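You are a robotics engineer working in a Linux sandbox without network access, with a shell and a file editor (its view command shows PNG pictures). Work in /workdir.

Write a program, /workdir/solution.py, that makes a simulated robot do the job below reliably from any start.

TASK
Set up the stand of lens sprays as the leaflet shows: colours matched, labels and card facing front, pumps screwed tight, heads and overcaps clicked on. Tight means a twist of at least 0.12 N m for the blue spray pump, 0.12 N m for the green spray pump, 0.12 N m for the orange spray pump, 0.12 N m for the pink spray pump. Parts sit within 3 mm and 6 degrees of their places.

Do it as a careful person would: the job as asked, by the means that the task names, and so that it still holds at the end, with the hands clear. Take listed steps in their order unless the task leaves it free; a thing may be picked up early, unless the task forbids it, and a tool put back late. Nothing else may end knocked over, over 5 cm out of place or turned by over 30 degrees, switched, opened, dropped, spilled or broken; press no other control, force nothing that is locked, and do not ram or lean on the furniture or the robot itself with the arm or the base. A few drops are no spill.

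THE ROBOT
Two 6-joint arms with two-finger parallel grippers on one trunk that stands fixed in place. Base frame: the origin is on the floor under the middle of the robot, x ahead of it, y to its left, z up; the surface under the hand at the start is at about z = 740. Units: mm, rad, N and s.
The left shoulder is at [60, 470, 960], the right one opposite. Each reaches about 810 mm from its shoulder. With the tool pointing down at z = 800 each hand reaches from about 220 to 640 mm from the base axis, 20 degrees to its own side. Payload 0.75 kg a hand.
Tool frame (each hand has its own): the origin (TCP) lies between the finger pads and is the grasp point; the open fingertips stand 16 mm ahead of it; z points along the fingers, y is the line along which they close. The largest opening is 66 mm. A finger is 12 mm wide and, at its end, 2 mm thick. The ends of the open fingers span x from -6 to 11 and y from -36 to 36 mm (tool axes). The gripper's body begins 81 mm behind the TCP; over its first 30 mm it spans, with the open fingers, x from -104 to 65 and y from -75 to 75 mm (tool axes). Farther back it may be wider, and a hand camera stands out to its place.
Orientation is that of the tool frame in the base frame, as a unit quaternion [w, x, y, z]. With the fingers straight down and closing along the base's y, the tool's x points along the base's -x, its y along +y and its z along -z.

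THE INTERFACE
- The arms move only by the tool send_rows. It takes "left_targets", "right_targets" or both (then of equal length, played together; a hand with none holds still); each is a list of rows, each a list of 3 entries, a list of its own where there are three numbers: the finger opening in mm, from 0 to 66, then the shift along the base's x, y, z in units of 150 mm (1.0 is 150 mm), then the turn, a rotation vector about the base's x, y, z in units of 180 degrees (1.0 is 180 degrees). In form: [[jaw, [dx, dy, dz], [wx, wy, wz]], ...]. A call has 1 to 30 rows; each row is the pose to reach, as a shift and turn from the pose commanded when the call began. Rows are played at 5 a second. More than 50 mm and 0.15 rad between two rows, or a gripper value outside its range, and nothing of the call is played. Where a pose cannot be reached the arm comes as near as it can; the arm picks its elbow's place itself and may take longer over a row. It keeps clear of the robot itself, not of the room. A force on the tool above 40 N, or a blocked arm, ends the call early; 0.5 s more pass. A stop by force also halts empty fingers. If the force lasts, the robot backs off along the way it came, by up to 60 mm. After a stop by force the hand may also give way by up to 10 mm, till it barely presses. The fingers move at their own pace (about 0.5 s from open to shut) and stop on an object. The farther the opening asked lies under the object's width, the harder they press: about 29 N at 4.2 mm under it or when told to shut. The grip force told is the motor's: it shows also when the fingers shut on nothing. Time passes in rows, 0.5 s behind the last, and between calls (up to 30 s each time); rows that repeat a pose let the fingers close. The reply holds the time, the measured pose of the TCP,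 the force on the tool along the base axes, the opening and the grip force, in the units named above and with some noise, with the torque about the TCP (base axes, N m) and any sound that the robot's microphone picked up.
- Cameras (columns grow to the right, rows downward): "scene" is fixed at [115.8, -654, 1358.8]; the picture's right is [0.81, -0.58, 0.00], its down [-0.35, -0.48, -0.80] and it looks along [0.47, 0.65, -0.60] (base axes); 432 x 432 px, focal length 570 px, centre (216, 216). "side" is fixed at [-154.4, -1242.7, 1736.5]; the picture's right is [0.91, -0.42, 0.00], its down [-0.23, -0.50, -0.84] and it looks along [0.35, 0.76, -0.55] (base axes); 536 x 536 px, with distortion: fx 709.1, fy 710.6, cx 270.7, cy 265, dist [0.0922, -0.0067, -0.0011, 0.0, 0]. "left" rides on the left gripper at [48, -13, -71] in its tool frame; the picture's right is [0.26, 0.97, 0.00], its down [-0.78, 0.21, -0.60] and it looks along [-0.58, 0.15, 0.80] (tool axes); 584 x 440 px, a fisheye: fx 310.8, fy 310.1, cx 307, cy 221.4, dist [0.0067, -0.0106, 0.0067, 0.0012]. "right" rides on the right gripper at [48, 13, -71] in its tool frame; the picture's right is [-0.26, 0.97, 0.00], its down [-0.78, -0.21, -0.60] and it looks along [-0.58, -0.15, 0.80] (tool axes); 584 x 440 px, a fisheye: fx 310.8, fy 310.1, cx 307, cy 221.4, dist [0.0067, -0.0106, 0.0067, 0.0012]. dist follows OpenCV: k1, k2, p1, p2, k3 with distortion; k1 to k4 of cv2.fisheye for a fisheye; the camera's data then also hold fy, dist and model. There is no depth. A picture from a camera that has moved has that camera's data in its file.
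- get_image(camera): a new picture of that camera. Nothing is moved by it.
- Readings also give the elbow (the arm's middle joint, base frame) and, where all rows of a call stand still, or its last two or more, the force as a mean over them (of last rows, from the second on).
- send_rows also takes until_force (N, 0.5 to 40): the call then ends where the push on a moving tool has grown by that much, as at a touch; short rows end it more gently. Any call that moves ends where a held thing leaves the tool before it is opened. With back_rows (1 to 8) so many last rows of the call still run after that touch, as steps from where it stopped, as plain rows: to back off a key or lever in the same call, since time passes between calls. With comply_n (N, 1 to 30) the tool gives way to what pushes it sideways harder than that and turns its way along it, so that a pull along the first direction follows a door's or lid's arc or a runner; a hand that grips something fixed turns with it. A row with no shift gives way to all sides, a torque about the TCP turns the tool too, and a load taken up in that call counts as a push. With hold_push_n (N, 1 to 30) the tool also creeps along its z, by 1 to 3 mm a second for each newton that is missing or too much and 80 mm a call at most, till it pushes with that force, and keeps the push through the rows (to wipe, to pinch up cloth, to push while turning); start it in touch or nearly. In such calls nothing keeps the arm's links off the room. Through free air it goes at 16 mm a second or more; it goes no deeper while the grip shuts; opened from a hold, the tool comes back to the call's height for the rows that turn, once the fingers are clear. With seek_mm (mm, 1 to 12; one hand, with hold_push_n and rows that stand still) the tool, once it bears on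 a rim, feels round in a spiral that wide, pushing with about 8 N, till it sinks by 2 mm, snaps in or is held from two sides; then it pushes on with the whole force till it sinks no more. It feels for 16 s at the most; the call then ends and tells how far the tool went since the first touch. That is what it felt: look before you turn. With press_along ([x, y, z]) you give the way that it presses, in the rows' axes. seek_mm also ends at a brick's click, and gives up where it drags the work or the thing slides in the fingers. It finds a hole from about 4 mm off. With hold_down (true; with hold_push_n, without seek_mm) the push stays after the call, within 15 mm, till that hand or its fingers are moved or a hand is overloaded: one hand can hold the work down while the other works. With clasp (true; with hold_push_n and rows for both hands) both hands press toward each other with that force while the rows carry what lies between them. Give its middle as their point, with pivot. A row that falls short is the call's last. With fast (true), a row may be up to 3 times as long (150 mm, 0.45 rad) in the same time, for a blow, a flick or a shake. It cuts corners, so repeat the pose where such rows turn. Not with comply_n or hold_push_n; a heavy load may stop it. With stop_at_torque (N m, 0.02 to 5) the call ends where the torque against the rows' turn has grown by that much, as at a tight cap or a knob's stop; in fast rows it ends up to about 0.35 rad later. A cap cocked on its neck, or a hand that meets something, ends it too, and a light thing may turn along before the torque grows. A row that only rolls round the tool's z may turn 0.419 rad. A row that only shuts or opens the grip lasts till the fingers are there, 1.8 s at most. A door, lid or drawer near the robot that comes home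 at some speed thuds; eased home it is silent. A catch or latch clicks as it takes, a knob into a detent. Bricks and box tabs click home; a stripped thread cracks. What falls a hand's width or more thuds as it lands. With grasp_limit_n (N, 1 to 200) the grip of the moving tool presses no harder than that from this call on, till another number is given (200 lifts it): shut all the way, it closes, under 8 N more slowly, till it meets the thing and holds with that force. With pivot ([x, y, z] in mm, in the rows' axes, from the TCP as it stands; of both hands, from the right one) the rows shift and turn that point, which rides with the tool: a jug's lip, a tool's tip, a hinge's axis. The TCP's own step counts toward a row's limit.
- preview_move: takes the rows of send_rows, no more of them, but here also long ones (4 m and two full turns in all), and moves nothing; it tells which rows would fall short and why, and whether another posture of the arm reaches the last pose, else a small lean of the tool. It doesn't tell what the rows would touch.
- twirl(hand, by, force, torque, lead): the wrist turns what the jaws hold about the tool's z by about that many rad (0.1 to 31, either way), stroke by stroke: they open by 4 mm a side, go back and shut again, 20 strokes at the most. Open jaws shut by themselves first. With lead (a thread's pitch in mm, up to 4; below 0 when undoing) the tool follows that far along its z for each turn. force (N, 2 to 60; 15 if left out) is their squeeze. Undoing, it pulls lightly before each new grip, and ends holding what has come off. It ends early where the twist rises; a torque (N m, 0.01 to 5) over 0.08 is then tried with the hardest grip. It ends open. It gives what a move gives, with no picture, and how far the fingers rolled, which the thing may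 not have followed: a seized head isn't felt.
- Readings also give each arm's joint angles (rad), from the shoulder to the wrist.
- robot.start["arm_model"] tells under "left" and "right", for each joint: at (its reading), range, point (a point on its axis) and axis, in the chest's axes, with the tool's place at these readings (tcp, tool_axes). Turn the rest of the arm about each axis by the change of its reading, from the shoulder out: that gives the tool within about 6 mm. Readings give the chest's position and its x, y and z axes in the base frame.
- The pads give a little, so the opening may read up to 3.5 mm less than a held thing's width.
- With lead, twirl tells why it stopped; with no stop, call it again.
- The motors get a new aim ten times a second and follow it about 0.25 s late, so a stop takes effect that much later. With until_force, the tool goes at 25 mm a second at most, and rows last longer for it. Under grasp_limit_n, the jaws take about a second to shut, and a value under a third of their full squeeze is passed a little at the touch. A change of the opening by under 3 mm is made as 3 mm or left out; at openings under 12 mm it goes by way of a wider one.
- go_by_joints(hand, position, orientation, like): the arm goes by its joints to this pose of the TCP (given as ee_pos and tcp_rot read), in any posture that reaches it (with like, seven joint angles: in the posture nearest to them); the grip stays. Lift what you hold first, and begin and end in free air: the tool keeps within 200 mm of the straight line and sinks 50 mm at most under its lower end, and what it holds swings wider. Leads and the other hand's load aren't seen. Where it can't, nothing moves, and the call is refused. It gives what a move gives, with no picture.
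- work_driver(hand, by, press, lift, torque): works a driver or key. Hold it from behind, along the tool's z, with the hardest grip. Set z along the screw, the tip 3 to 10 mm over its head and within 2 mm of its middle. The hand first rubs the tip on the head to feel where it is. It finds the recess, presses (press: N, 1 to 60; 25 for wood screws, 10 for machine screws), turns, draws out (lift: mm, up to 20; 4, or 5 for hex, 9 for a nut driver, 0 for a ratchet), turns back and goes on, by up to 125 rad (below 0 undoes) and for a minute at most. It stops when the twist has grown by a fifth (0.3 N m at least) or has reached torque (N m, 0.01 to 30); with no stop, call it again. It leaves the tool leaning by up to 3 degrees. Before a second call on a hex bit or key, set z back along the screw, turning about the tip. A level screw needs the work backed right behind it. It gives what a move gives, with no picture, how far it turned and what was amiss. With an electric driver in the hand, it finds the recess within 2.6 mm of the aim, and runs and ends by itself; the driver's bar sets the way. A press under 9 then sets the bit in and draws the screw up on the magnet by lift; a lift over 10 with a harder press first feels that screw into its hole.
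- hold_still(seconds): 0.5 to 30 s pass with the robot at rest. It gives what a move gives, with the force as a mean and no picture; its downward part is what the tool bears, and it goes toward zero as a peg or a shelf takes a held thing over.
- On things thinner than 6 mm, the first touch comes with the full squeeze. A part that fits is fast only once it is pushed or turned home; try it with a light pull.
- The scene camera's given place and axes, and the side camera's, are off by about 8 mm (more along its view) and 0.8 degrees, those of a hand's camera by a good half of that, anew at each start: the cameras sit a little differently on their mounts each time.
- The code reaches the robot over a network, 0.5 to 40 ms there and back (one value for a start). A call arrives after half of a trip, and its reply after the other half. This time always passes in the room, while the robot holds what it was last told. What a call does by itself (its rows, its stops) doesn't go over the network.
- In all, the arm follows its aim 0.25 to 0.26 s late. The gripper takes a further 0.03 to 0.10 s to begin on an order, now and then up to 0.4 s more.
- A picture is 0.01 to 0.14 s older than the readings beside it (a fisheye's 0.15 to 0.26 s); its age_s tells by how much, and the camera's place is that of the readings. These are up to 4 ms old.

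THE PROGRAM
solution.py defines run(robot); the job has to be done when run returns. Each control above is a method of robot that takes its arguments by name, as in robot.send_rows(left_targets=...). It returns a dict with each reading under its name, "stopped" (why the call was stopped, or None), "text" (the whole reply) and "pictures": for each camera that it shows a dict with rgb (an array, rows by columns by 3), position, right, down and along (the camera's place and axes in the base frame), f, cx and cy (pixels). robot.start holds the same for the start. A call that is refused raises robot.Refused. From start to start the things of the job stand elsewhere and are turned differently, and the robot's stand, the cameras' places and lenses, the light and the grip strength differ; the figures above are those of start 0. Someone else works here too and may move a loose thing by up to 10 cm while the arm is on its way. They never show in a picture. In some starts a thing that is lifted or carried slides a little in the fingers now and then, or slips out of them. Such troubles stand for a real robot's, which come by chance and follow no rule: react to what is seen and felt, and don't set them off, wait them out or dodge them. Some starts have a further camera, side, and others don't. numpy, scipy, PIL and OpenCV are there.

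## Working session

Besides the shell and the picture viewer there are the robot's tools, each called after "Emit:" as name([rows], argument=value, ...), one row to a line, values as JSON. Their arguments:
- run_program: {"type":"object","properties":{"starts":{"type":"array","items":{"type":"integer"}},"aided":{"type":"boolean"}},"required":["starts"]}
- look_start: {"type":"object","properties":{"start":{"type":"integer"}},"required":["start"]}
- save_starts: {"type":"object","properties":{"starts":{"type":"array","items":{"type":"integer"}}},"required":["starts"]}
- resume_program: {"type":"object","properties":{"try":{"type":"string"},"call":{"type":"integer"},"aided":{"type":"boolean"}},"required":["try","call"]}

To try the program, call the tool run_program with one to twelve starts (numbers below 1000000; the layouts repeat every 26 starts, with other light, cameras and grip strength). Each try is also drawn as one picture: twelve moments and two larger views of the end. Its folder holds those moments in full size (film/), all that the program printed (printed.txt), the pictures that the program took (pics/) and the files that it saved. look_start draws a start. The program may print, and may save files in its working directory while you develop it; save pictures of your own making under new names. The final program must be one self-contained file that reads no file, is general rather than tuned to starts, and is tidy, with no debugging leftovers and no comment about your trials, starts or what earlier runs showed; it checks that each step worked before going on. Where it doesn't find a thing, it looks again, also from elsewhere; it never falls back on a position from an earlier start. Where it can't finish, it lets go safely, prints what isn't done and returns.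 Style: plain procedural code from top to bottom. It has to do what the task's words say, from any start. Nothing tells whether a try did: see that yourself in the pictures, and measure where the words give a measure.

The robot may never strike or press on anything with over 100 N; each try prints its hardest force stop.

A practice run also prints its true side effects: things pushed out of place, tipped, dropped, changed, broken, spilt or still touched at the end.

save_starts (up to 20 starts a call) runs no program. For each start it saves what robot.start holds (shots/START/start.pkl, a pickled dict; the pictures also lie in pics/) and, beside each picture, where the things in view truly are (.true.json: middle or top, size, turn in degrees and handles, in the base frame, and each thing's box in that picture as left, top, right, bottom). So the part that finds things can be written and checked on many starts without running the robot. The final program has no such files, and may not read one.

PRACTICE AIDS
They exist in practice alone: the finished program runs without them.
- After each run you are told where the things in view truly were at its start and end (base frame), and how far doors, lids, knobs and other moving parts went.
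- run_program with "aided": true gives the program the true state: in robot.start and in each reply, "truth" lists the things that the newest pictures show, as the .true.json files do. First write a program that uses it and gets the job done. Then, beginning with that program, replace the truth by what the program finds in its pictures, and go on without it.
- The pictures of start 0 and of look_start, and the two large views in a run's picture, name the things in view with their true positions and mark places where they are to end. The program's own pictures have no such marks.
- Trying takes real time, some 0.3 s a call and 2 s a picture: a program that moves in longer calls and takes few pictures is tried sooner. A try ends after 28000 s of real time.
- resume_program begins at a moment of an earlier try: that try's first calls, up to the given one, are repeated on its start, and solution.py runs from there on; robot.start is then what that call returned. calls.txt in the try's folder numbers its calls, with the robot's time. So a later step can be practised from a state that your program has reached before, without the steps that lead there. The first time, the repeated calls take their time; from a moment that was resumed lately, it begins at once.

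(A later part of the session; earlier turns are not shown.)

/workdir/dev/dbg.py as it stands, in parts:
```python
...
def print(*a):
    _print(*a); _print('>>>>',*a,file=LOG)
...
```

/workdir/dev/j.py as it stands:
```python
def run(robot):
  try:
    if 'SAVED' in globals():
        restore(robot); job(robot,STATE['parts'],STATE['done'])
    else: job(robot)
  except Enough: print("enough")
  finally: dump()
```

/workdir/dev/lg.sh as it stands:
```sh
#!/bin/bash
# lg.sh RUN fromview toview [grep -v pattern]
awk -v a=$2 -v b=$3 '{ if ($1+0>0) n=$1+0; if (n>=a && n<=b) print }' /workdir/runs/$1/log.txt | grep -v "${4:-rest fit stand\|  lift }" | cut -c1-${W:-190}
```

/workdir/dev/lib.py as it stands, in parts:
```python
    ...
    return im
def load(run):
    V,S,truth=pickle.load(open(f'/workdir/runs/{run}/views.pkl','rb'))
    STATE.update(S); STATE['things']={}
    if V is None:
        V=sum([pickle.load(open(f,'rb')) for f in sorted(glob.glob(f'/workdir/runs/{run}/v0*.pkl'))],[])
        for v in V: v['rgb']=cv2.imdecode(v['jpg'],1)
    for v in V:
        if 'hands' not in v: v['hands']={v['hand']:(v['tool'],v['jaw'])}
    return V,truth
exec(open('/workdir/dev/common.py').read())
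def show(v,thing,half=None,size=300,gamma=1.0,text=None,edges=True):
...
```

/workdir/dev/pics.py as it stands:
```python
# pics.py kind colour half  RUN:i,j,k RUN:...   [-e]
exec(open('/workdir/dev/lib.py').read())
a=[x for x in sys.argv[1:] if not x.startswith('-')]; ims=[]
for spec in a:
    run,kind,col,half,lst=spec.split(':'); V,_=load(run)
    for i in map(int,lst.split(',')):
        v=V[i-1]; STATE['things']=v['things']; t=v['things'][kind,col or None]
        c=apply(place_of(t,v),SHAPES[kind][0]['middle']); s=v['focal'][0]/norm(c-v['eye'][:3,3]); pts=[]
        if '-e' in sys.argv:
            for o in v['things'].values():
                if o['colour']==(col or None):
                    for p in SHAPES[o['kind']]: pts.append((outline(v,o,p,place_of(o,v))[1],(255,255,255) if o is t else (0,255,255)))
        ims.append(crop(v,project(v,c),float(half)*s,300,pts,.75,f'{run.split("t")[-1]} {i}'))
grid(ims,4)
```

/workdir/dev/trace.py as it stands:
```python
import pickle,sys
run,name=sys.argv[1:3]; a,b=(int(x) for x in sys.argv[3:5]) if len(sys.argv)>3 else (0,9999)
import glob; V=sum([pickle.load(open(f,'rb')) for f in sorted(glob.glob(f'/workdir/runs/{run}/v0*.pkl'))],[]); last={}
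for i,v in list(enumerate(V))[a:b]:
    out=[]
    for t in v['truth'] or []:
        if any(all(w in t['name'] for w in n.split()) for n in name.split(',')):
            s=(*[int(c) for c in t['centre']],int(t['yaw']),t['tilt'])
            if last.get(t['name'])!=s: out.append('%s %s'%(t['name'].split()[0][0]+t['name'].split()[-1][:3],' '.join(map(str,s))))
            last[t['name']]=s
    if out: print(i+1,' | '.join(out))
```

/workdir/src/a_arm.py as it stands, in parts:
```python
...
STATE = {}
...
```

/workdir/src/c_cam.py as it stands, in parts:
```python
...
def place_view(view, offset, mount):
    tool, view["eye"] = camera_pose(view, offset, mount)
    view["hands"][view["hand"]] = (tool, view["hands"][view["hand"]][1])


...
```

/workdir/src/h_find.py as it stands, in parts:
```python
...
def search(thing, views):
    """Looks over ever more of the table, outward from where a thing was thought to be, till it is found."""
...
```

```bash
cd /workdir && grep "MARK" runs/023_start20/log.txt | sed -n 4,12p | tr '\n' ';'; echo; n=$(grep "MARK brought" runs/023_start20/log.txt | awk '{print $1}'); dev/lg.sh 023_start20 $n $((n+26)) "  lift \|held fit" | head -50; python3 dev/trace.py 023_start20 "card" $n $((n+30)) | tr '\n' ';'; for s in 1 3 7 11; do grep "MISS card" runs/023_start$s/log.txt; done
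```

```text
  74 MARK bottle_green 260;  77 MARK card_left 280;  80 MARK card_right 294;  88 MARK brought 341;  91 MARK card_left 357;  93 MARK card_over 364; 110 MARK returned 404; 130 MARK pump_blue 499; 151 MARK screw_blue 628;
  88 rest fit green bottle 0.71 [ 0.17  0.64 -1.23] -1.08
  88 MARK brought 341
  88 PLAN card ([('left', (3), [([-89.0, 30.0], '', 3.5), ([-90.0, 35.0], '', 10.2)])], (0))
  91     desc (1.3)2.2/2.6 (1.2)0.0/1.8 (1.2)0.0/0.1 [-0.69  0.28] -0.4 
  91 width 2.0 30.8
  91 MARK card_left 357
  93 rest fit holder 0.4 [-0.82  3.49 -1.42] -0.71
  93 MARK card_over 364
  94   corner [-47.41 -26.09  -0.1 ] [-8.08 10.53  0.15]
  95   corner [-28.94 -22.76  -0.05] [-8.43  8.24  0.05]
  96   corner [  9.92 -17.58  -0.  ] [-8.46  6.84  0.74]
  97   corner [ 0.36 -1.35  1.78] [-1.04 -1.29 -0.57]
  98   corner [ 0.32 -0.09  0.15] [-0.61  0.76  0.11]
  99 rest fit card 0.09 [ 2.81 -0.36  2.17] 0.34
  99 MISS card 0.09 [ 2.28 -0.87] [ 4.08  0.27 -0.29]
>>>> card: it does not sit down in the groove
  99 TROUBLE card_to_holder 379
 100 rest fit stand 0.51 [ 0.72  0.72 -1.19] 0.05
 101 rest fit card 0.04 [-3.87 -2.61 -2.15] 0.62
>>>> card: the card is not where it was
 101 TROUBLE card_to_holder 386
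 102 rest fit stand 0.51 [-0.04 -0.76 -0.1 ] -0.03
 103 rest fit card 0.05 [ 1.38 -5.52 -0.27] 0.73
>>>> card: the card is not where it was
 103 TROUBLE card_to_holder 390
 104 rest fit stand 0.52 [-1.32  1.1  -0.41] -0.19
 105 rest fit card 0.1 [ 3.87 -0.85 -1.6 ] -0.44
>>>> card: the card is not where it was
 105 TROUBLE card_to_slot 394
 106 rest fit stand 0.52 [ 1.21 -0.61  0.41] 0.23
 107 rest fit card 0.12 [2.99 0.98 0.81] -0.68
>>>> card: the card is not where it was
 107 TROUBLE card_to_slot 398
 108 rest fit stand 0.52 [ 0.16 -0.92  0.5 ] -0.07
 109 rest fit card 0.12 [1.14 0.5  0.53] 0.14
>>>> card: the card is not where it was
 109 TROUBLE card_to_slot 402
 110 rest fit stand 0.52 [0.02 0.72 0.35] 0.09
 110 MARK returned 404
 110 PLAN green bottle ([('left', (33.5), [([-91.0, 60.0], '', 0.0), ([-150.0, 60.0], '', 0.0)]), ('left', (33.5), [([30.0, 60.0], '', 0.0), ([-90.0, 60.0], '', 0.0)])], (0))
 111 rest fit green bottle 0.7 [-0.33  0.68  0.12] -0.23
 112 rest fit green bottle 0.71 [ 0.28 -0.34  0.31] 0.15
 113 rest fit green bottle 0.71 [-0.   -0.32 -0.17] 0.12
 113     desc (1.8)3.7/2.6 (0.3)3.0/4.2 [-1.87 -0.27] -1.2 
 113 width 33.5 18.1
89 hcar 412 -6 974 -89 3;92 hcar 621 232 853 -91 12;94 hcar 614 214 833 -91 11;95 hcar 635 225 834 -90 7;97 hcar 615 226 842 -91 4;98 hcar 617 226 841 -91 4;99 hcar 653 225 805 -99 50; 114 MISS card 0.38 [ 1.78 -6.94] [ 2.66  1.5  -2.16]
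 112 MISS card 0.59 [2.22 0.03] [ 4.33 -0.44 -0.04]
 484 MISS card 0.29 [4.6  1.01] [-0.93  1.59 -0.68]
 114 MISS card 0.58 [ 1.13 -0.87] [ 4.38 -0.38  0.24]
 110 MISS card 0.65 [-2.54 -4.89] [4.29 0.04 1.04]
```

```bash
cd /workdir && n=$(grep "MARK bottle_green" runs/023_start0/log.txt | head -1| awk '{print $1}'); head -8 runs/023_start0/log.txt | cut -c1-200; W=250 dev/lg.sh 023_start0 $n $((n+62)) "  lift \|held fit\|fit card" | head -60; python3 dev/trace.py 023_start0 "card,green bottle" $n $((n+62)) | tr '\n' ';'
```

```text
>>>> green bottle: the green bottle is not found
  31 TROUBLE inspect 81
  32 rest fit stand 0.7 [-0.24 -0.43  0.74] 0.05
  32 MARK bottle_blue 83
  32 PLAN blue bottle ([('left', (33.5), [([75.0, 60.0], '', 0.0), ([-90.0, 60.0], '', 0.0)])], (0))
  33 rest fit blue bottle 0.66 [-1.57 -0.21  2.1 ] 0.22
  34 rest fit blue bottle 0.66 [-0.08 -0.47  0.56] -0.3
  35 rest fit blue bottle 0.68 [ 0.15 -0.07  0.1 ] -0.22
  82 rest fit stand 0.45 [-0.48 -0.38  1.07] -0.2
  82 rest fit pink bottle 0.68 [-0.21  0.04 -0.14] 0.66
  82 RESULT pink bottle [ 0.56  1.77 -0.56] 0.66
  82 MARK bottle_green 318
  82 PLAN card ([('left', (3), [([-85.0, 30.0], '', 3.8), ([-91.0, 30.0], '', 0.5)])], (4))
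  85     desc (2.2)4.0/7.8 (1.8)0.0/0.9 [ 0.24 -0.84] -1.3 
  85 width 2.4 29.3
  85 MARK card_left 338
  85 PLAN card ([('right', (3), [([89.0, 60.0], '', 3.0), ([89.0, 60.0], '', 2.0)])], (0))
  88     desc (1.3)0.0/-0.1 [-0.39 -0.49] 0.5 
  88 width 2.1 29.3
  88 MARK card_right 352
  91 inspect green bottle [702.91 143.71 758.37] [-0. -0. -1.] -0.0 None ((4.051925142666466), (0.0))
  91 rest fit green bottle 0.47 [-0.38  0.79 -0.27] -0.79
  91 PLAN green bottle ([('left', (33.5), [([-5.0, 50.0], '', 29.0), ([0.0, 50.0], '', 2.7)])], (-35))
  92 rest fit green bottle 0.47 [-1.96  0.85  0.02] -0.48
  93 rest fit green bottle 0.49 [ 0.36 -0.44 -0.34] 0.42
  94 rest fit green bottle 0.46 [ 1.13 -0.5  -0.63] 0.61
  94     desc (1.9)1.7/0.5 (1.3)0.0/-0.4 (1.7)1.7/0.0 (1.7)1.7/0.2 (0.8)0.0/0.1 (0.9)0.0/3.9 [-0.54 -0.25] -0.5 
  94 width 0.0 6.5
>>>> green bottle: the fingers did not close on the green bottle
  94 TROUBLE bring_forward 378
  95 rest fit stand 0.53 [-0.67  1.35 -0.23] 0.69
  96 inspect green bottle [741.84 147.92 759.05] [-0. -0. -1.] -0.0 [0. 0. 1.] ((0.0), (0.0))
  97 inspect green bottle [742.12 159.78 758.19] [-0.  0.  1.] -0.0 [ 0.77 -0.63  0.  ] ((0.0), (0.0))
  98 inspect green bottle [735.71 152.83 758.15] [-0. -0. -1.] -0.0 None ((4.413367912455572), (0.0))
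  98 rest fit green bottle 0.59 [ 0.11 -0.03 -0.13] 0.04
>>>> green bottle: no way is found to take it from behind the card
  98 TROUBLE bring_forward 391
  99 rest fit stand 0.52 [-0.01  0.34 -0.11] -0.01
>>>> green bottle: the green bottle is not found
 110 TROUBLE bring_forward 417
 111 rest fit stand 0.52 [ 0.37 -0.7  -0.05] 0.05
 111 MARK brought 419
 111 PLAN card ([('left', (3), [([-90.0, 30.0], '', 3.5), ([-90.0, 35.0], '', 6.9)])], (0))
 114     desc (1.9)2.9/4.9 (2.7)0.0/0.7 [-1.11 -0.5 ] -0.7 
 114 width 2.1 29.1
 114 MARK card_left 434
 116 rest fit holder 0.38 [-2.48  1.05 -0.98] -0.07
 116 MARK card_over 441
 117   corner [-10.93 -20.58  28.11] [-6.82  2.28 -0.04]
 118   corner [-2.94 -9.82 29.02] [-6.44  0.62 -0.51]
 119   corner [-2.6  -2.86 19.61] [-5.62  0.78 -0.7 ]
 120   corner [ 0.25  1.09 16.01] [-4.97  0.82 -0.21]
 121   corner [ 0.71  0.99 12.25] [-4.26  0.9  -0.11]
 122   corner [-0.04  0.15 11.24] [-4.28  1.27 -0.14]
>>>> card: the left arm cannot reach along its way
 122 TROUBLE card_to_holder 453
>>>> while freeing the hands: the left arm cannot reach along its way
>>>> while freeing the hands: the left arm cannot reach along its way
>>>> while freeing the hands: the left arm cannot reach along its way
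 122 PLAN card ([('right', (3), [([90.0, 60.0], '', 3.0), ([90.0, 60.0], '', 2.0)])], (0))
 125     desc (0.7)1.9/0.3 (1.6)1.6/2.9 (1.8)0.0/1.9 [-1.35 -0.28] -1.1 
 125 width 2.1 29.3
 125 MARK card_right 469
 125 PLAN card ([('left', (3), [([-89.0, 30.0], '', 3.5), ([-90.0, 35.0], '', 5.7)])], (0))
 128     desc (0.8)3.7/3.9 (0.2)1.8/3.7 [-1.05  0.68] -1.9 
 128 width 2.1 29.4
 128 MARK card_left 485
 130 rest fit holder 0.14 [ 3.55 -4.88  0.55] 2.18
83 gbot 710 153 757 -60 90 | hcar 638 180 835 -90 4;86 hcar 427 1 976 -89 2;89 hcar 397 -276 988 -90 1;91 hcar 397 -276 987 -90 1;95 gbot 743 164 757 -40 90;109 hcar 397 -277 987 -90 1;112 hcar 427 -1 975 -89 0;115 hcar 636 182 890 -90 9;116 hcar 636 182 889 -90 9;117 hcar 635 167 867 -90 3;118 hcar 642 178 868 -91 2;119 hcar 643 185 859 -91 3;120 hcar 644 187 856 -90 4;121 hcar 645 184 855 -90 4;122 hcar 645 184 855 -91 4;123 hcar 430 26 970 -89 25;126 hcar 424 7 966 -89 4;129 hcar 637 182 887 -90 10;134 hcar 640 176 886 -88 8;137 hcar 550 7 896 -87 3;139 hcar 541 13 881 -88 4;140 hcar 544 12 880 -88 3;141 hcar 545 13 876 -87 3;142 hcar 545 14 875 -87 3;143 hcar 544 15 872 -87 3;144 hcar 544 15 870 -87 3;
```

```bash
cd /workdir && grep -B7 "does not sit in its pocket" runs/023_start5/log.txt | cut -c1-200; n=$(grep -A1 "does not sit in its pocket" runs/023_start5/log.txt | awk '/TROUBLE/{print $1}'); python3 dev/trace.py 023_start5 "green bottle" $((n-6)) $((n+1)) | tr '\n' ';'; echo; echo; grep -B6 "blue bottle is not where" runs/023_start11/log.txt | cut -c1-160; echo;  n=$(grep "MARK held_pink_head" runs/023_start11/log.txt | head -1 | awk '{print $1}'); dev/lg.sh 023_start11 $n $((n+60)) "  lift \|held fit\|fit stand\|desc\|pink bottle 0" | head -70 | cut -c1-130;  python3 dev/trace.py 023_start11 "pink bottle" $n $((n+80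)) | tr '\n' ';'
```

```text
  52 rest fit stand 0.41 [ 0.24 -0.29 -1.11] -0.08
  53 rest fit stand 0.57 [0.26 1.07 0.92] -0.14
  53   side 0.46 [-1.35  0.24 -2.  ] angle 61.56 depth 0.2 rest -1.96
  53   DOWN green bottle [ 1.32 -3.29 -0.87] [-1.3, 1.9, 9.6]
  55 rest fit stand 0.56 [ 1.21 -2.03  0.99] -0.22
  55 rest fit green bottle 0.29 [-2.64 -0.14  0.43] 0.35
  55 RESULT green bottle [ 0.01 -5.63 -0.48] 0.35
>>>> green bottle: it does not sit in its pocket
50 gbot 461 -2 821 -91 1;52 gbot 461 -2 797 -90 2;54 gbot 462 -3 796 -91 0;

 147    lift [-0.11 -1.07  2.25] [-0.28  0.25  0.03]
 147    lift [ 0.18 -0.14  9.57] [ 0.09 -0.09 -0.44]
 147     desc (4.0)4.0/0.9 (3.0)4.0/6.7 (0.7)4.0/-0.1 (1.2)4.0/0.6 (1.3)4.0/0.0 (1.4)4.0/0.1 (1.5)4.0/0.1 [1.74 0.57] 27.6 STOP
 148 held fit blue pump [0.41 0.34] [-0.09 -0.19 -0.61] [-0.4   4.22  0.54]
 148 rest fit stand 0.3 [1.48 1.12 0.3 ] 0.34
 148 rest fit blue bottle 0.11 [ 0.09 -0.04  0.08] -0.03
>>>> blue pump: the blue bottle is not where it was

 349 MARK held_pink_head 1947
 350 rest fit pink pump 0.12 [-0.34  0.11 -0.31] -0.0
 351 WATCHED True
 352 rest fit pink pump 0.09 [-0.15 -0.   -0.12] 0.0
>>>> pink head: the pink pump is not where it was
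 352 TROUBLE click_on 1954
 353 MARK held_pink_head 1956
 354 rest fit pink pump 0.1 [-0.18 -0.89 -0.17] 0.0
 355 WATCHED True
 356 rest fit pink pump 0.08 [0.49 0.   0.52] -0.0
>>>> pink head: the pink pump is not where it was
 356 TROUBLE click_on 1963
 358 rest fit pink head 0.51 [-0.19 -0.83 -0.13] 0.11
 360 inspect pink head [346.3   0.6 755.6] [0.72 0.7  0.  ] 1.0 [-0.83 -0.56 -0.  ] ((0.0), (0.0))
 361 inspect pink head [345.58   1.31 756.61] [-0.06  1.    0.  ] 1.0 None ((1.142705289078595), (0.0))
 361 rest fit pink head 0.6 [ 0.61  0.68 -0.02] -1.41
 361 PLAN pink head ([('right', (13.8), [([92.0, 60.0], '', 0.4), ([2.0, 60.0], '', 0.0)])], (0))
 362 rest fit pink head 0.49 [ 1.1   0.17 -0.53] -2.58
 363 rest fit pink head 0.58 [-0.44  0.54 -1.03] -0.14
 364 rest fit pink head 0.56 [ 0.04  0.29 -0.21] 0.5
 364 width 12.5 33.0
 365 MARK held_pink_head 2002
 366 rest fit pink pump 0.1 [0.15 1.42 0.19] 0.0
 367 WATCHED True
 368 rest fit pink pump 0.12 [0.2  0.26 0.18] 0.0
>>>> pink head: the pink pump is not where it was
 368 TROUBLE click_on 2008
 371 MARK held_pink_head 2020
 372 rest fit pink pump 0.09 [ 0.18 -0.05 -0.04] 0.0
 373 WATCHED True
 374 rest fit pink pump 0.47 [-0.2   0.11  0.25] 0.0
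 375 rest fit pink pump 0.49 [0.07 0.24 0.21] -0.0
 375   side 0.49 [-0.4  -0.43  1.22] angle 59.2 depth -1.11 rest -0.88
 376 rest fit pink pump 0.31 [-1.    0.25  0.65] -0.0
 377 rest fit pink pump 0.46 [0.18 0.07 0.06] -0.0
 377   side 0.46 [ 0.74 -0.27  0.19] angle 57.24 depth -0.53 rest -0.62
 377   MISS pink head [0.68 0.05] 4.56 [-0.64 -0.02  0.48]
 378 rest fit pink pump 0.32 [ 0.14  0.01 -0.22] -0.0
 379 rest fit pink pump 0.43 [ 0.3  -0.01  0.06] -0.0
 379   side 0.43 [-0.87 -0.13  1.2 ] angle 56.91 depth -2.06 rest -0.56
 379   DOWN pink head [0.58 0.37 4.52] [0.9, 3.2, 4.5]
 379    press [ 0.26 -1.64 -1.76] [-0.07, 0.24, 10.04]
 379    press [ 0.43 -1.18 -1.83] [-3.49, -4.9, 11.9]
 379    press [ 0.42 -1.43 -2.43] [3.44, 5.63, 16.64]
 380 rest fit pink pump 0.31 [ 0.8  -0.94 -0.44] -0.0
 381 rest fit pink pump 0.42 [ 0.05 -0.02  0.03] -0.0
 381   side 0.27 [ 1.24 -0.48  0.5 ] angle 56.81 depth -2.06 rest -1.17
 381 PRESSED pink head [ 0.58 -0.18  2.35]
 381    press [ 0.41  0.19 -0.39] [3.96, 6.36, 18.78]
 381   SAID heard: snap
 381    press [-0.47 -0.36 -3.36] [-2.44, -3.83, 19.51]
 381 SNAPPED 1 [-2.1, -3.2, 19.7]
 382 rest fit pink pump 0.13 [-0.07 -0.5  -0.52] 0.0
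 382 rest fit pink head 0.38 [-3.45 -2.11  0.49] 1.27
 382 RESULT pink head [ 0.71 -0.84 -1.05] 1.5
 382 MARK cap_blue 2051
 382 PLAN blue cap ([('left', (22), [([-60.0, 55.0], '', 0.5), ([-106.0, 55.0], '', 0.0)])], (0))
 383 rest fit blue cap 0.72 [ 1.   -2.52 -0.91] -0.0
 384 rest fit blue cap 0.61 [-0.19  0.2   0.21] -0.0
 385 rest fit blue cap 0.5 [-0.15  0.46  0.51] -0.0
 385 width 21.1 33.2
 386 MARK held_blue_cap 2073
 387 rest fit blue bottle 0.42 [0.62 0.48 0.18] -1.07
 387 rest fit blue pump 0.36 [ 0.36  0.13 -0.37] 0.0
 388 WATCHED True
 389 rest fit blue bottle 0.43 [-0.05  0.15  0.21] 1.15
 389 rest fit blue pump 0.38 [ 0.14  0.12 -0.22] 0.0
 390 rest fit blue bottle 0.51 [ 0.01  0.02 -0.05] 1.22
 390 rest fit blue pump 0.44 [ 0.04  0.37 -0.09] 0.0
 390   side 0.44 [-1.85  1.33  1.07] angle 74.93 depth -2.24 rest 0.21
350 pbot 461 -22 796 -92 0;376 pbot 461 -23 796 -90 0;378 pbot 461 -22 797 -91 2;379 pbot 461 -22 797 -90 2;380 pbot 462 -22 796 -90 0;382 pbot 461 -22 796 -90 0;396 pbot 462 -22 796 -90 0;
```

```bash
cd /workdir && python3 dev/pics.py -e 023_start11:pump:pink:45:350,352,374,382 023_start2:pump:orange:45:278,279 023_start5:bottle:green:60:54,55 023_start11:bottle:blue:70:148 023_start6:pump:orange:45:552,556 023_start7:pump:orange:45:356
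```

```text
(no output)
```

View /tmp/m.png

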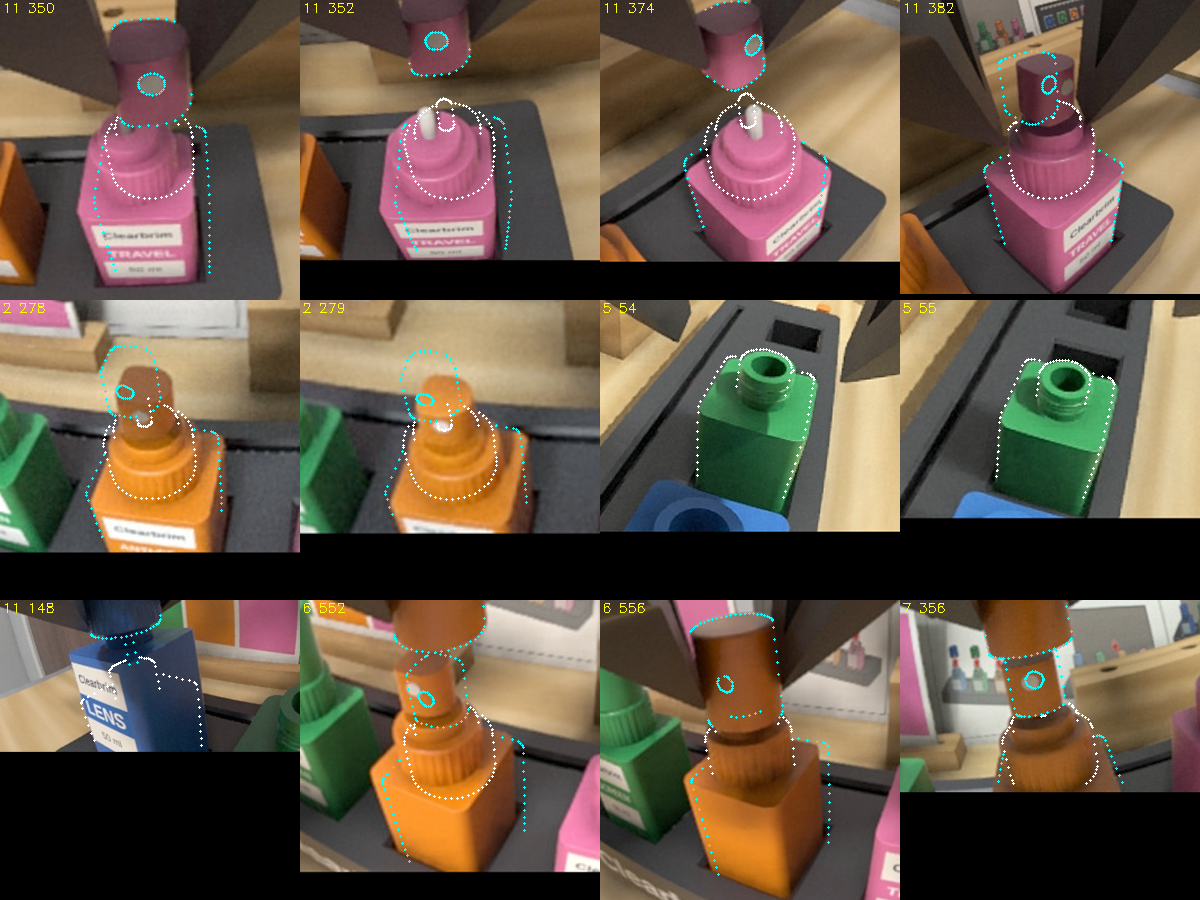

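```bash
cd /workdir && cat > dev/gates.py <<'E'
import sys,re,glob
kind=sys.argv[2]
for r in sorted(glob.glob(f'/workdir/runs/{sys.argv[1]}_*'),key=lambda r:int(r.split('start')[1])):
    out=[];cur=None;rub=''
    for l in open(r+'/log.txt'):
        m=re.search(r'DOWN (\w+) %s \[(.*?)\]'%kind,l)
        if 'RUB' in l: rub='r'+l.split()[2]
        if 'WATCHED False' in l: rub='U'
        if m:
            x,y,z=map(float,m.group(2).split())
            if m.group(1)!=cur: out.append('|'+m.group(1)[0]); cur=m.group(1)
            out.append('%s(%.1f)%.0f'%(rub,(x*x+y*y)**.5,z) if kind in('pump','bottle') else '%s(%.1f)%.1f'%(rub,(x*x+y*y)**.5,z))
        if 'DOWN' in l: rub=''
    print(r.split('start')[1],' '.join(out))
E
for k in bottle pump head cap; do echo $k; python3 dev/gates.py 023 $k; done; grep -h "RESULT.*pump" runs/023*/log.txt | wc -l; for s in 1 2 3 4 5 6 7 8 11 14 20; do awk '/STROKE/{t=$3;f=$4} /RESULT.*pump/{if(t)printf "%s/%s ",t,f; t=0}' runs/023_start$s/log.txt; echo -n "| "; done
```

```text
bottle
0 |b (0.8)19 r1(2.0)-2 |o (0.9)-1 |p (0.7)-1
1 |b (0.3)-2 |g (1.6)-1 |o (0.9)-1 |p (2.8)1
2 |b (0.7)-2 |g (0.7)18 r0(0.2)-3 |o (2.2)-0 |p (1.3)-0
3 |b (1.0)-3 |g (0.4)-2 |o (1.3)-3 |p (0.4)-2
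4 |b (1.0)-2 |g (0.4)-2 |o (2.4)0 |p (2.1)-1
5 |b (1.0)-3 |g (3.5)-1 (0.1)-2 |o (0.6)-1 |p (2.0)-1
6 |b (0.9)-2 |g (0.2)-3 |o (0.8)-2 |p (1.6)2
7 |b (2.1)18 r0(1.7)-2 |o (1.2)-2 |p (1.3)-2 |g (1.0)17 r0(1.8)-1
8 |b (1.3)-1 |g (1.0)-2 |o (1.9)20 r0(2.9)1 |p (1.0)-2
11 |b (1.2)-2 |g (0.1)-1 |o (1.0)17 r2(1.2)-4 |p (0.6)22 r6(2.6)1
14 |b (1.5)-1 |g (0.9)-2 |o (0.4)-1 |p (1.2)0
20 |b (0.9)-2 |o (0.6)-2 |p (0.6)20 r2(1.4)-2 |g (0.6)-1
pump
0 
1 |b (1.7)15 (0.8)12 r1(1.3)6 |g (2.6)15 (0.3)12 r7(0.8)-2 |o (1.9)16 (0.2)6 |p (1.6)14 (0.2)6
2 |b (0.9)14 (0.6)6 |g (1.0)15 (0.9)6 |o (0.1)15 (1.4)6 |p (1.1)15 (0.6)6
3 |b (1.9)15 (1.1)12 r12(0.2)6 |g (2.9)15 (0.2)6 |o (1.1)15 (0.9)6 |p (1.3)15 (0.1)6
4 |b (2.2)16 (0.8)12 r16(0.1)6 |g (2.4)58 (0.8)15 (0.9)6 |o (1.4)15 (0.2)6 |p (2.6)15 (1.1)11 r21(0.3)6
5 |b (2.8)14 (2.2)5 |g (2.4)14 (1.0)12 r9(1.2)11 (0.8)12 r16(1.6)11 (1.3)12 r18(1.9)11 (0.6)6 |o (2.2)15 (0.8)7 |p (3.3)15 (1.6)9 r14(0.6)8
6 |b (1.9)15 (0.7)6 |g (1.3)15 (1.2)12 r6(0.4)7 |o (2.4)15 (1.2)11 r23(3.4)5 |p (1.9)14 (1.5)12 r23(1.4)12 (1.2)12 r6(1.6)7
7 |b (1.2)11 (0.5)6 |o (2.2)56 (0.5)12 r0(1.2)6 |p (1.9)15 (1.4)5
8 |b (1.0)61 (2.3)15 (0.7)6 |g (1.4)60 (1.3)15 (1.0)6 |o (1.3)13 (0.7)12 r14(0.2)6 |p (2.8)15 (0.4)12 r2(0.6)6
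11 |b (1.3)15 (0.4)12 r23(0.6)11 (5.4)13 (0.4)3 |g (1.9)14 (0.5)6 |o (1.5)16 (0.9)12 r12(0.1)7 |p (3.5)15 (0.2)6
14 |b (1.5)13 (0.8)12 r23(2.9)11 (1.4)6 |g (2.7)14 (0.6)6 |o (2.1)15 (0.7)12 r23(1.7)11 (1.6)6 |p (1.9)15 (0.6)7
20 |b (1.9)15 (0.6)7 |g (1.8)15 (0.5)6 |o (0.9)14 (0.5)6 |p (1.9)15 (1.1)12 r8(0.7)6
head
0 
1 |b (0.4)6.5 r9(0.4)3.9 |g (0.4)6.0 r9(0.4)2.8 |o (0.5)4.4 |p (3.0)6.0 r23(3.0)6.2 (1.1)4.3
2 |b (0.2)5.0 |g (0.3)5.8 r0(0.7)4.0 |o (1.3)7.0 r1(0.5)3.7 |p (0.4)4.3
3 |b (0.4)3.9 |g (0.2)6.0 r11(0.3)3.9 |o (1.3)6.5 r23(1.4)6.7 |p (0.9)4.2
4 |b (1.7)6.7 r2(0.2)3.1 |g (0.3)4.8 |o (0.3)5.0 |p (0.3)4.9
5 |b (0.7)4.6 |g (0.1)5.9 r10(0.5)4.2 |o (2.6)6.6 r23(2.1)6.5 (0.3)4.6 |p (0.8)5.3
6 |b (2.7)2.8 |g (0.3)5.1 |o (0.7)3.7 |p (0.6)4.3
7 |b (0.5)5.0 |o (0.3)5.0 |p (0.7)4.3
8 |b (1.0)2.1 |g (0.3)5.7 r10(0.7)2.9 |o (2.9)5.1 (1.4)6.2 r14(1.1)2.4 |p (0.7)4.3
11 |b (0.4)4.9 |g (0.6)6.2 r15(1.6)2.5 |o (0.2)5.5 |p (0.7)4.5
14 |b (0.3)5.2 |g (0.2)5.4 (0.8)-0.9 (0.4)-0.6 (0.2)-0.4 |o (0.2)5.4 |p (1.3)3.3
20 |b (0.2)4.7 |g (0.3)3.2 |o (0.2)4.5 |p (0.4)5.1
cap
0 
1 |b (1.0)-1.9 |g (3.2)4.4 (1.1)3.2 (1.4)6.1
2 |b (2.0)22.1 r23(0.1)21.4 (2.1)5.3 (3.5)9.5 (0.2)23.1 r23(1.2)10.5 (2.3)7.7 (3.0)8.6 (3.9)15.1 (4.6)9.4 (3.9)7.5 |g U(2.1)5.1 (1.6)5.5 (2.9)-0.3 (0.3)1.6
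3 |b (0.6)1.6 |g (0.2)1.2 |p (1.2)-0.1
4 |b (5.5)5.1 (0.9)4.6 |g (3.9)4.6 (3.4)4.0 (1.6)5.2 (4.1)5.5 (5.8)4.2 |o (1.6)20.1 r23(6.2)20.3 (0.4)19.4 r23(4.3)20.2 (1.7)19.6 r23(4.1)19.9 (3.3)19.8 r0(1.3)1.7 |p (0.5)19.1 r23(3.0)-3.0 |g (9.7)10.5 (22.3)7.0 (5.0)-3.0 (5.0)-3.0 (2.1)-3.0
5 |b (0.6)1.7 |g (0.7)5.8 |o (2.7)3.5 (2.0)20.4 r6(0.8)17.2 (1.2)1.2 |p (2.9)18.3 (3.3)18.1 (2.9)19.4 r23(2.6)21.3 (4.2)0.3 (4.2)0.2 (0.9)20.8 r17(2.5)-0.2
6 |b (0.5)4.5 |g (0.7)12.9 (0.9)14.3 (1.0)12.9 (1.4)12.4 (1.5)13.4 (1.8)13.6 (1.0)11.7 (1.4)11.3 (2.7)21.7 r3(1.7)18.9 (0.7)4.7 |o (0.6)5.2 (0.5)3.0 |p (1.9)5.0
7 |b (0.1)1.0 |o (1.0)5.5 (0.4)20.2 r2(2.5)19.7 (0.1)20.8 r23(3.7)18.5 (0.9)20.4 r23(0.9)1.5 (1.2)5.1 (3.0)8.4 (3.2)12.0 (1.8)5.1
8 |b (2.6)5.1 (1.9)5.5 |g (2.0)5.8 |o (2.6)0.9 |p (1.4)5.5
11 |b (1.5)2.1 |g (0.7)0.8 |o (2.4)4.1 |p (2.7)4.9
14 |b (0.8)0.8 |g (1.2)0.3 |o (1.8)4.9 (2.8)2.6 (5.5)3.9 (6.4)3.0 (3.1)10.7 (0.9)8.4 |p (4.2)5.2 (6.2)5.7 (2.9)4.4 (4.0)27.3 r23(0.9)28.0 (4.6)20.2 r19(5.9)19.3 (2.0)18.9 r17(3.4)15.8
20 
86
3.25/20 3.25/20 3.25/20 3.25/20 | 3.25/20 3.29/20 3.25/20 3.25/20 | 3.12/20 3.12/20 3.25/20 3.25/20 | 3.25/20 3.12/20 3.12/20 3.25/20 | 3.25/20 3.12/20 3.12/20 3.25/20 | 3.25/20 3.25/20 3.25/20 3.12/20 | 3.12/20 3.25/20 3.25/20 | 3.25/20 3.29/20 3.25/20 3.12/20 | 3.25/20 3.25/20 3.25/20 3.25/20 | 3.25/20 3.58/20 3.25/20 3.29/20 | 3.25/20 3.29/20 3.25/20 3.5/26 | 
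```

```bash
cd /workdir && cat dev/findtest.py; cat dev/plantest.py; cat dev/fake.py | head -60; grep -B8 "green cap is not where" runs/023_start3/log.txt | cut -c1-200; python3 dev/trace.py 023_start3 "green overcap" 425 445
```

```text
exec(open('/workdir/dev/lib.py').read())
for run in sys.argv[1:]:
    V,tr=load(run); V=V[:22]; T=from_truth(tr); t0=time.time()
    find_kit(V); th=STATE['things']
    print('==',run) or (np.array(STATE['dbg']),th['stand',None]['pose'][:3,3]-T['stand',None]['pose'][:3,3],rotvec(th['stand',None]['pose'][:3,:3])[2]/DEG,th['card',None]['pose'][:3,3]-T['card',None]['pose'][:3,3],rotvec(th['card',None]['pose'][:3,:3])/DEG,round(time.time()-t0))
    info={}
    for kind in ('pump','bottle','cap','head'):
        for c in COLOURS:
            find(dict(kind=kind,colour=c),V); info[kind,c]=STATE['dbg']
    for k,d in info.items():
        t=th.get(k)
        if not t: print('  MISSING',k,d,k in T and middle_of(T[k]).round()); continue
        STATE['dbg']=(9,0); doubt=orient(t,V); od=STATE['dbg']
        fit(t,best_views(t,V),[2,2,1.5,0,0,0.1*has_heading(t)],4)
        e=middle_of(t)-middle_of(T[k]) if k in T else np.zeros(3)
        ax=2 if k[0] in('cap','pump') or not is_upright(t) else 0
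        a=np.arccos(np.clip(t['pose'][:3,ax]@T[k]['pose'][:3,ax],-1,1))/DEG if k in T else 0
        if norm(e)>13 or (a>6 and doubt is None) or d[0][1]<.28 or d[0][2]<.66: print('  ',*k,e,round(a),'DOUBT' if doubt is not None else '',np.array(od),d[0])
    
exec(open('/workdir/dev/lib.py').read()); exec(open('/workdir/dev/fake.py').read())
import json
def world(n):
    S=pickle.load(open(f'shots/{n}/start.pkl','rb')); take_over(Fake(S)); tr={}
    for f in glob.glob(f'shots/{n}/pics/*.true.json'):
        for t in json.load(open(f))['things']: tr[t['name']]=t
    STATE['things']=from_truth(tr.values()); return STATE['things']
def seat(col): return STATE['things']['stand',None]['pose']@pose((-14,90-60*COLOURS.index(col),10))
if __name__=='__main__':
  for n in map(int,sys.argv[1:]):
    th=world(n); print('==',n,th['card',None]['pose'][:2,3])
    todo=[c for c in COLOURS if ('bottle',c) in th]; todo.sort(key=lambda c:th['bottle',c]['pose'][0,3]>th['card',None]['pose'][0,3])
    for c in todo:
        t=th['bottle',c]; t0=time.time(); p=plan_move(t,[seat(c)],way_stations(t)); hid=t['pose'][0,3]>th['card',None]['pose'][0,3]
        if p is None and hid:
            card=th.pop(('card',None)); p=plan_move(t,[seat(c)],way_stations(t)); th['card',None]=card; print(' NEEDS CARD AWAY',end='')
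        if hid or p is None or len(STATE['dbg'][0])>2 or max(x[2] for l in STATE['dbg'][0] for x in l[2])>6: print(' ',c,t['pose'][:2,3].round(),p and str(STATE['dbg']).replace('np.float64','').replace('np.int64',''),round(time.time()-t0,1))
        t['pose']=seat(c)
    p=plan_move(th['card',None],[th['stand',None]['pose']@pose((30,0,10))]); print('  card',p and (p['grasp'][:3,3].round(),str(STATE['dbg']).replace('np.float64','').replace('np.int64','')))
# a kinematic stand-in for the robot, to catch programming errors offline
class Fake:
    class Refused(Exception): pass
    def __init__(s,start):
        s.start=start; s.q={h:read_arm(h,start)[0] for h in HANDS}; s.jaw={h:66. for h in HANDS}; s.n=0; s.clock=0
    def reply(s):
        r={'text':'','stopped':None,'clock':s.clock}; s.n+=1
        for h in HANDS:
            q=s.q[h]
            r[h+'_joint angles']=np.insert(q,2,0); r[h+'_ee_pos']=forward(h,q)[:3,3]; r[h+'_grip_width']=s.jaw[h]; r[h+'_wrist_force']=r[h+'_ft_torque']=[0,0,0]
        return r
    def go_by_joints(s,hand,position,orientation,like): return s.reply()
    def send_rows(s,**k):
        for h in HANDS:
            if h+'_targets' in k:
                j,d,w=k[h+'_targets'][-1]; T=forward(h,STATE['aim'][h]); T=pose(T[:3,3]+np.array(d)*150,spin(np.array(w)*np.pi)@T[:3,:3]); a=solve_joints(h,T); s.q[h]=a+sag(h,a)-FRICTION*STATE['drag'][h]; s.jaw[h]=j; s.clock+=len(k[h+'_targets'])/5+.5
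        return s.reply()
    def get_image(s,camera): return {"pictures":s.start["pictures"]}
 431 rest fit blue bottle 0.17 [-0.5  -1.49  0.13] 1.74
 431 rest fit blue pump 0.19 [-0.27 -0.39  0.19] 0.0
 431 rest fit blue cap 0.62 [-1.4  -1.57 -2.39] -0.0
 431 RESULT blue cap [ 0.36  0.16 -0.7 ] 1.74
 431 MARK cap_green 2181
 431 PLAN green cap ([('right', (22), [([-79.0, 35.0], '', 3.5), ([14.0, 55.0], 'F', 3.0)])], (0))
 432 rest fit green cap 0.7 [-1.58 -1.88  0.09] -0.24
 433 rest fit green cap 0.05 [ 2.75 -1.53  1.16] 1.56
>>>> green cap: the green cap is not where it was
426 gove 338 -215 760 -169 90
433 gove 337 -135 760 150 90
441 gove 338 -134 785 147 89
442 gove 439 -2 899 8 1
443 gove 467 -1 884 9 1
```

```bash
cd /workdir && python3 - <<'E'
s=open('dev/lib.py').read()
s=s.replace("def load(run):","class Lazy(dict):\n    def __missing__(s,k):\n        if k!='rgb': raise KeyError(k)\n        s[k]=cv2.imdecode(s['jpg'],1); return s[k]\ndef load(run):")
s=s.replace("        for v in V: v['rgb']=cv2.imdecode(v['jpg'],1)\n","        V=[Lazy(v) for v in V]\n        for v in V: v.pop('rgb')\n")
open('dev/lib.py','w').write(s)
E
(python3 dev/findtest.py 023_start{0,1,2,3,4,5} > /tmp/f1.txt 2>&1 &  python3 dev/findtest.py 023_start{6,7,8,11,14,20} > /tmp/f2.txt 2>&1; wait); cat /tmp/f1.txt /tmp/f2.txt
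```

```text
Traceback (most recent call last):
  File "/workdir/dev/findtest.py", line 4, in <module>
    find_kit(V); th=STATE['things']
    ~~~~~~~~^^^
  File "<string>", line 1406, in find_kit
  File "<string>", line 1384, in find_stand
Failed: the stand is not found
Traceback (most recent call last):
  File "/workdir/dev/findtest.py", line 4, in <module>
    find_kit(V); th=STATE['things']
    ~~~~~~~~^^^
  File "<string>", line 1410, in find_kit
Failed: the card is not found
```

```bash
cd /workdir && sed -n 1,62p src/c_cam.py; tail -22 src/c_cam.py
```

```text
# ---------------------------------------------------------------- cameras

def make_view(hand, picture, reading):
    """A hand camera's picture together with the arm's readings at that moment."""
    q, tool = read_arm(hand, reading)
    left, _, right = np.linalg.svd(np.array([picture["right"], picture["down"], picture["along"]]).T)
    view = {"hand": hand, "rgb": np.asarray(picture["rgb"], np.uint8), "q": q,
            "slip": tool[:3, 3] - forward(hand, q)[:3, 3],
            "mount": inverse(tool) @ pose(picture["position"], left @ right),
            "focal": np.array([picture["f"], picture["fy"]]),
            "middle": np.array([picture["cx"], picture["cy"]]), "dist": np.asarray(picture["dist"]),
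            "hands": {h: (tool_pose(h, reading), reading[h + "_grip_width"]) for h in HANDS}}
    place_view(view, STATE["offset"][hand], STATE["mount"][hand])
    return view


def camera_pose(view, offset, mount):
    tool = moved(forward(view["hand"], view["q"] + offset), view["slip"])
    return tool, tool @ pose(view["mount"][:3, 3] + mount[:3], spin(mount[3:]) @ view["mount"][:3, :3])


def place_view(view, offset, mount):
    tool, view["eye"] = camera_pose(view, offset, mount)
    view["hands"][view["hand"]] = (tool, view["hands"][view["hand"]][1])


def look(hand):
    picture = call("get_image", camera=hand)["pictures"][hand]
    return make_view(hand, picture, STATE["reading"])


def bent_angle(view, angle):
    k = view["dist"]
    return 1 + angle ** 2 * (k[0] + angle ** 2 * (k[1] + angle ** 2 * (k[2] + angle ** 2 * k[3])))


def project(view, points):
    """Pixels of points of the base frame."""
    local = (points - view["eye"][:3, 3]) @ view["eye"][:3, :3]
    angle = np.minimum(np.arctan2(norm(local[..., :2]), local[..., 2]), 1.5)
    return view["middle"] + view["focal"] * unit(local[..., :2]) * (angle * bent_angle(view, angle))[..., None]


def local_rays(view, pixels):
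    flat = (np.asarray(pixels, float) - view["middle"]) / view["focal"]
    angle = norm(flat)
    for _ in range(5):
        angle = norm(flat) / bent_angle(view, angle)
    return np.concatenate([unit(flat) * np.sin(angle)[..., None], np.cos(angle)[..., None]], -1)


def rays(view, pixels):
    return local_rays(view, pixels) @ view["eye"][:3, :3].T


def on_level(view, pixels, height):
    """Where the rays through pixels meet a level plane."""
    ray, eye = rays(view, pixels), view["eye"][:3, 3]
    return eye + ray * ((height - eye[2]) / np.minimum(ray[..., 2], -1e-3))[..., None]


def in_picture(view, pixels, margin=2):
        of_point = sparse.bsr_matrix((by_point, track, lines), shape=(3 * len(shot), 3 * total)).tocsr()
        blocks = np.zeros((total, 3, 3)) + 1e-6 * np.eye(3)
        np.add.at(blocks, track, by_point.swapaxes(1, 2) @ by_point)
        loose = sparse.bsr_matrix((np.linalg.inv(blocks), np.arange(total), np.arange(total + 1))).tocsr()
        mixed, error = of_eye.T @ of_point, (miss * root[:, 0]).ravel()
        normal = chain.T @ (of_eye.T @ of_eye - mixed @ loose @ mixed.T).toarray() @ chain
        slope = chain.T @ (of_eye.T @ error - mixed @ (loose @ (of_point.T @ error)))
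        unknown -= np.linalg.solve(normal + np.diag(spread ** -2.0), slope + unknown / spread ** 2)
    good = norm(miss) < 0.004
    for number, hand in enumerate(HANDS):
        if good[np.array([view["hand"] == hand for view in views])[shot]].sum() < 200:
            raise Failed(f"the {hand} arm could not be calibrated")
    eyes = [eye(number, unknown) for number in range(count)]
    for number, hand in enumerate(HANDS):
        STATE["offset"][hand] = unknown[12 * number:][:6]
        STATE["mount"][hand] = STATE["mount"][hand] + unknown[12 * number + 6:][:6]
    for view, frame in zip(views, eyes):
        place_view(view, STATE["offset"][view["hand"]], STATE["mount"][view["hand"]])
        view["eye"] = frame
    return points[np.bincount(track, good) >= 3]
```

```bash
cd /workdir && python3 - <<'E'
s=open('dev/lib.py').read()
s=s.replace("    return V,truth\n","    if run[:3]>='023':\n        for v in V[:22]: place_view(v,STATE['offset'][v['hand']],STATE['mount'][v['hand']])\n    return V,truth\n")
open('dev/lib.py','w').write(s)
E
(python3 dev/findtest.py 023_start{0,1,2,3,4,5} > /tmp/f1.txt 2>&1 &  python3 dev/findtest.py 023_start{6,7,8,11,14,20} > /tmp/f2.txt 2>&1; wait); cat /tmp/f1.txt /tmp/f2.txt
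```

```text
== 023_start0
Traceback (most recent call last):
  File "/workdir/dev/findtest.py", line 5, in <module>
    print('==',run) or (np.array(STATE['dbg']),th['stand',None]['pose'][:3,3]-T['stand',None]['pose'][:3,3],rotvec(th['stand',None]['pose'][:3,:3])[2]/DEG,th['card',None]['pose'][:3,3]-T['card',None]['pose'][:3,3],rotvec(th['card',None]['pose'][:3,:3])/DEG,round(time.time()-t0))
                                 ~~~~~^^^^^^^
KeyError: 'dbg'
== 023_start6
Traceback (most recent call last):
  File "/workdir/dev/findtest.py", line 5, in <module>
    print('==',run) or (np.array(STATE['dbg']),th['stand',None]['pose'][:3,3]-T['stand',None]['pose'][:3,3],rotvec(th['stand',None]['pose'][:3,:3])[2]/DEG,th['card',None]['pose'][:3,3]-T['card',None]['pose'][:3,3],rotvec(th['card',None]['pose'][:3,:3])/DEG,round(time.time()-t0))
                                 ~~~~~^^^^^^^
KeyError: 'dbg'
```

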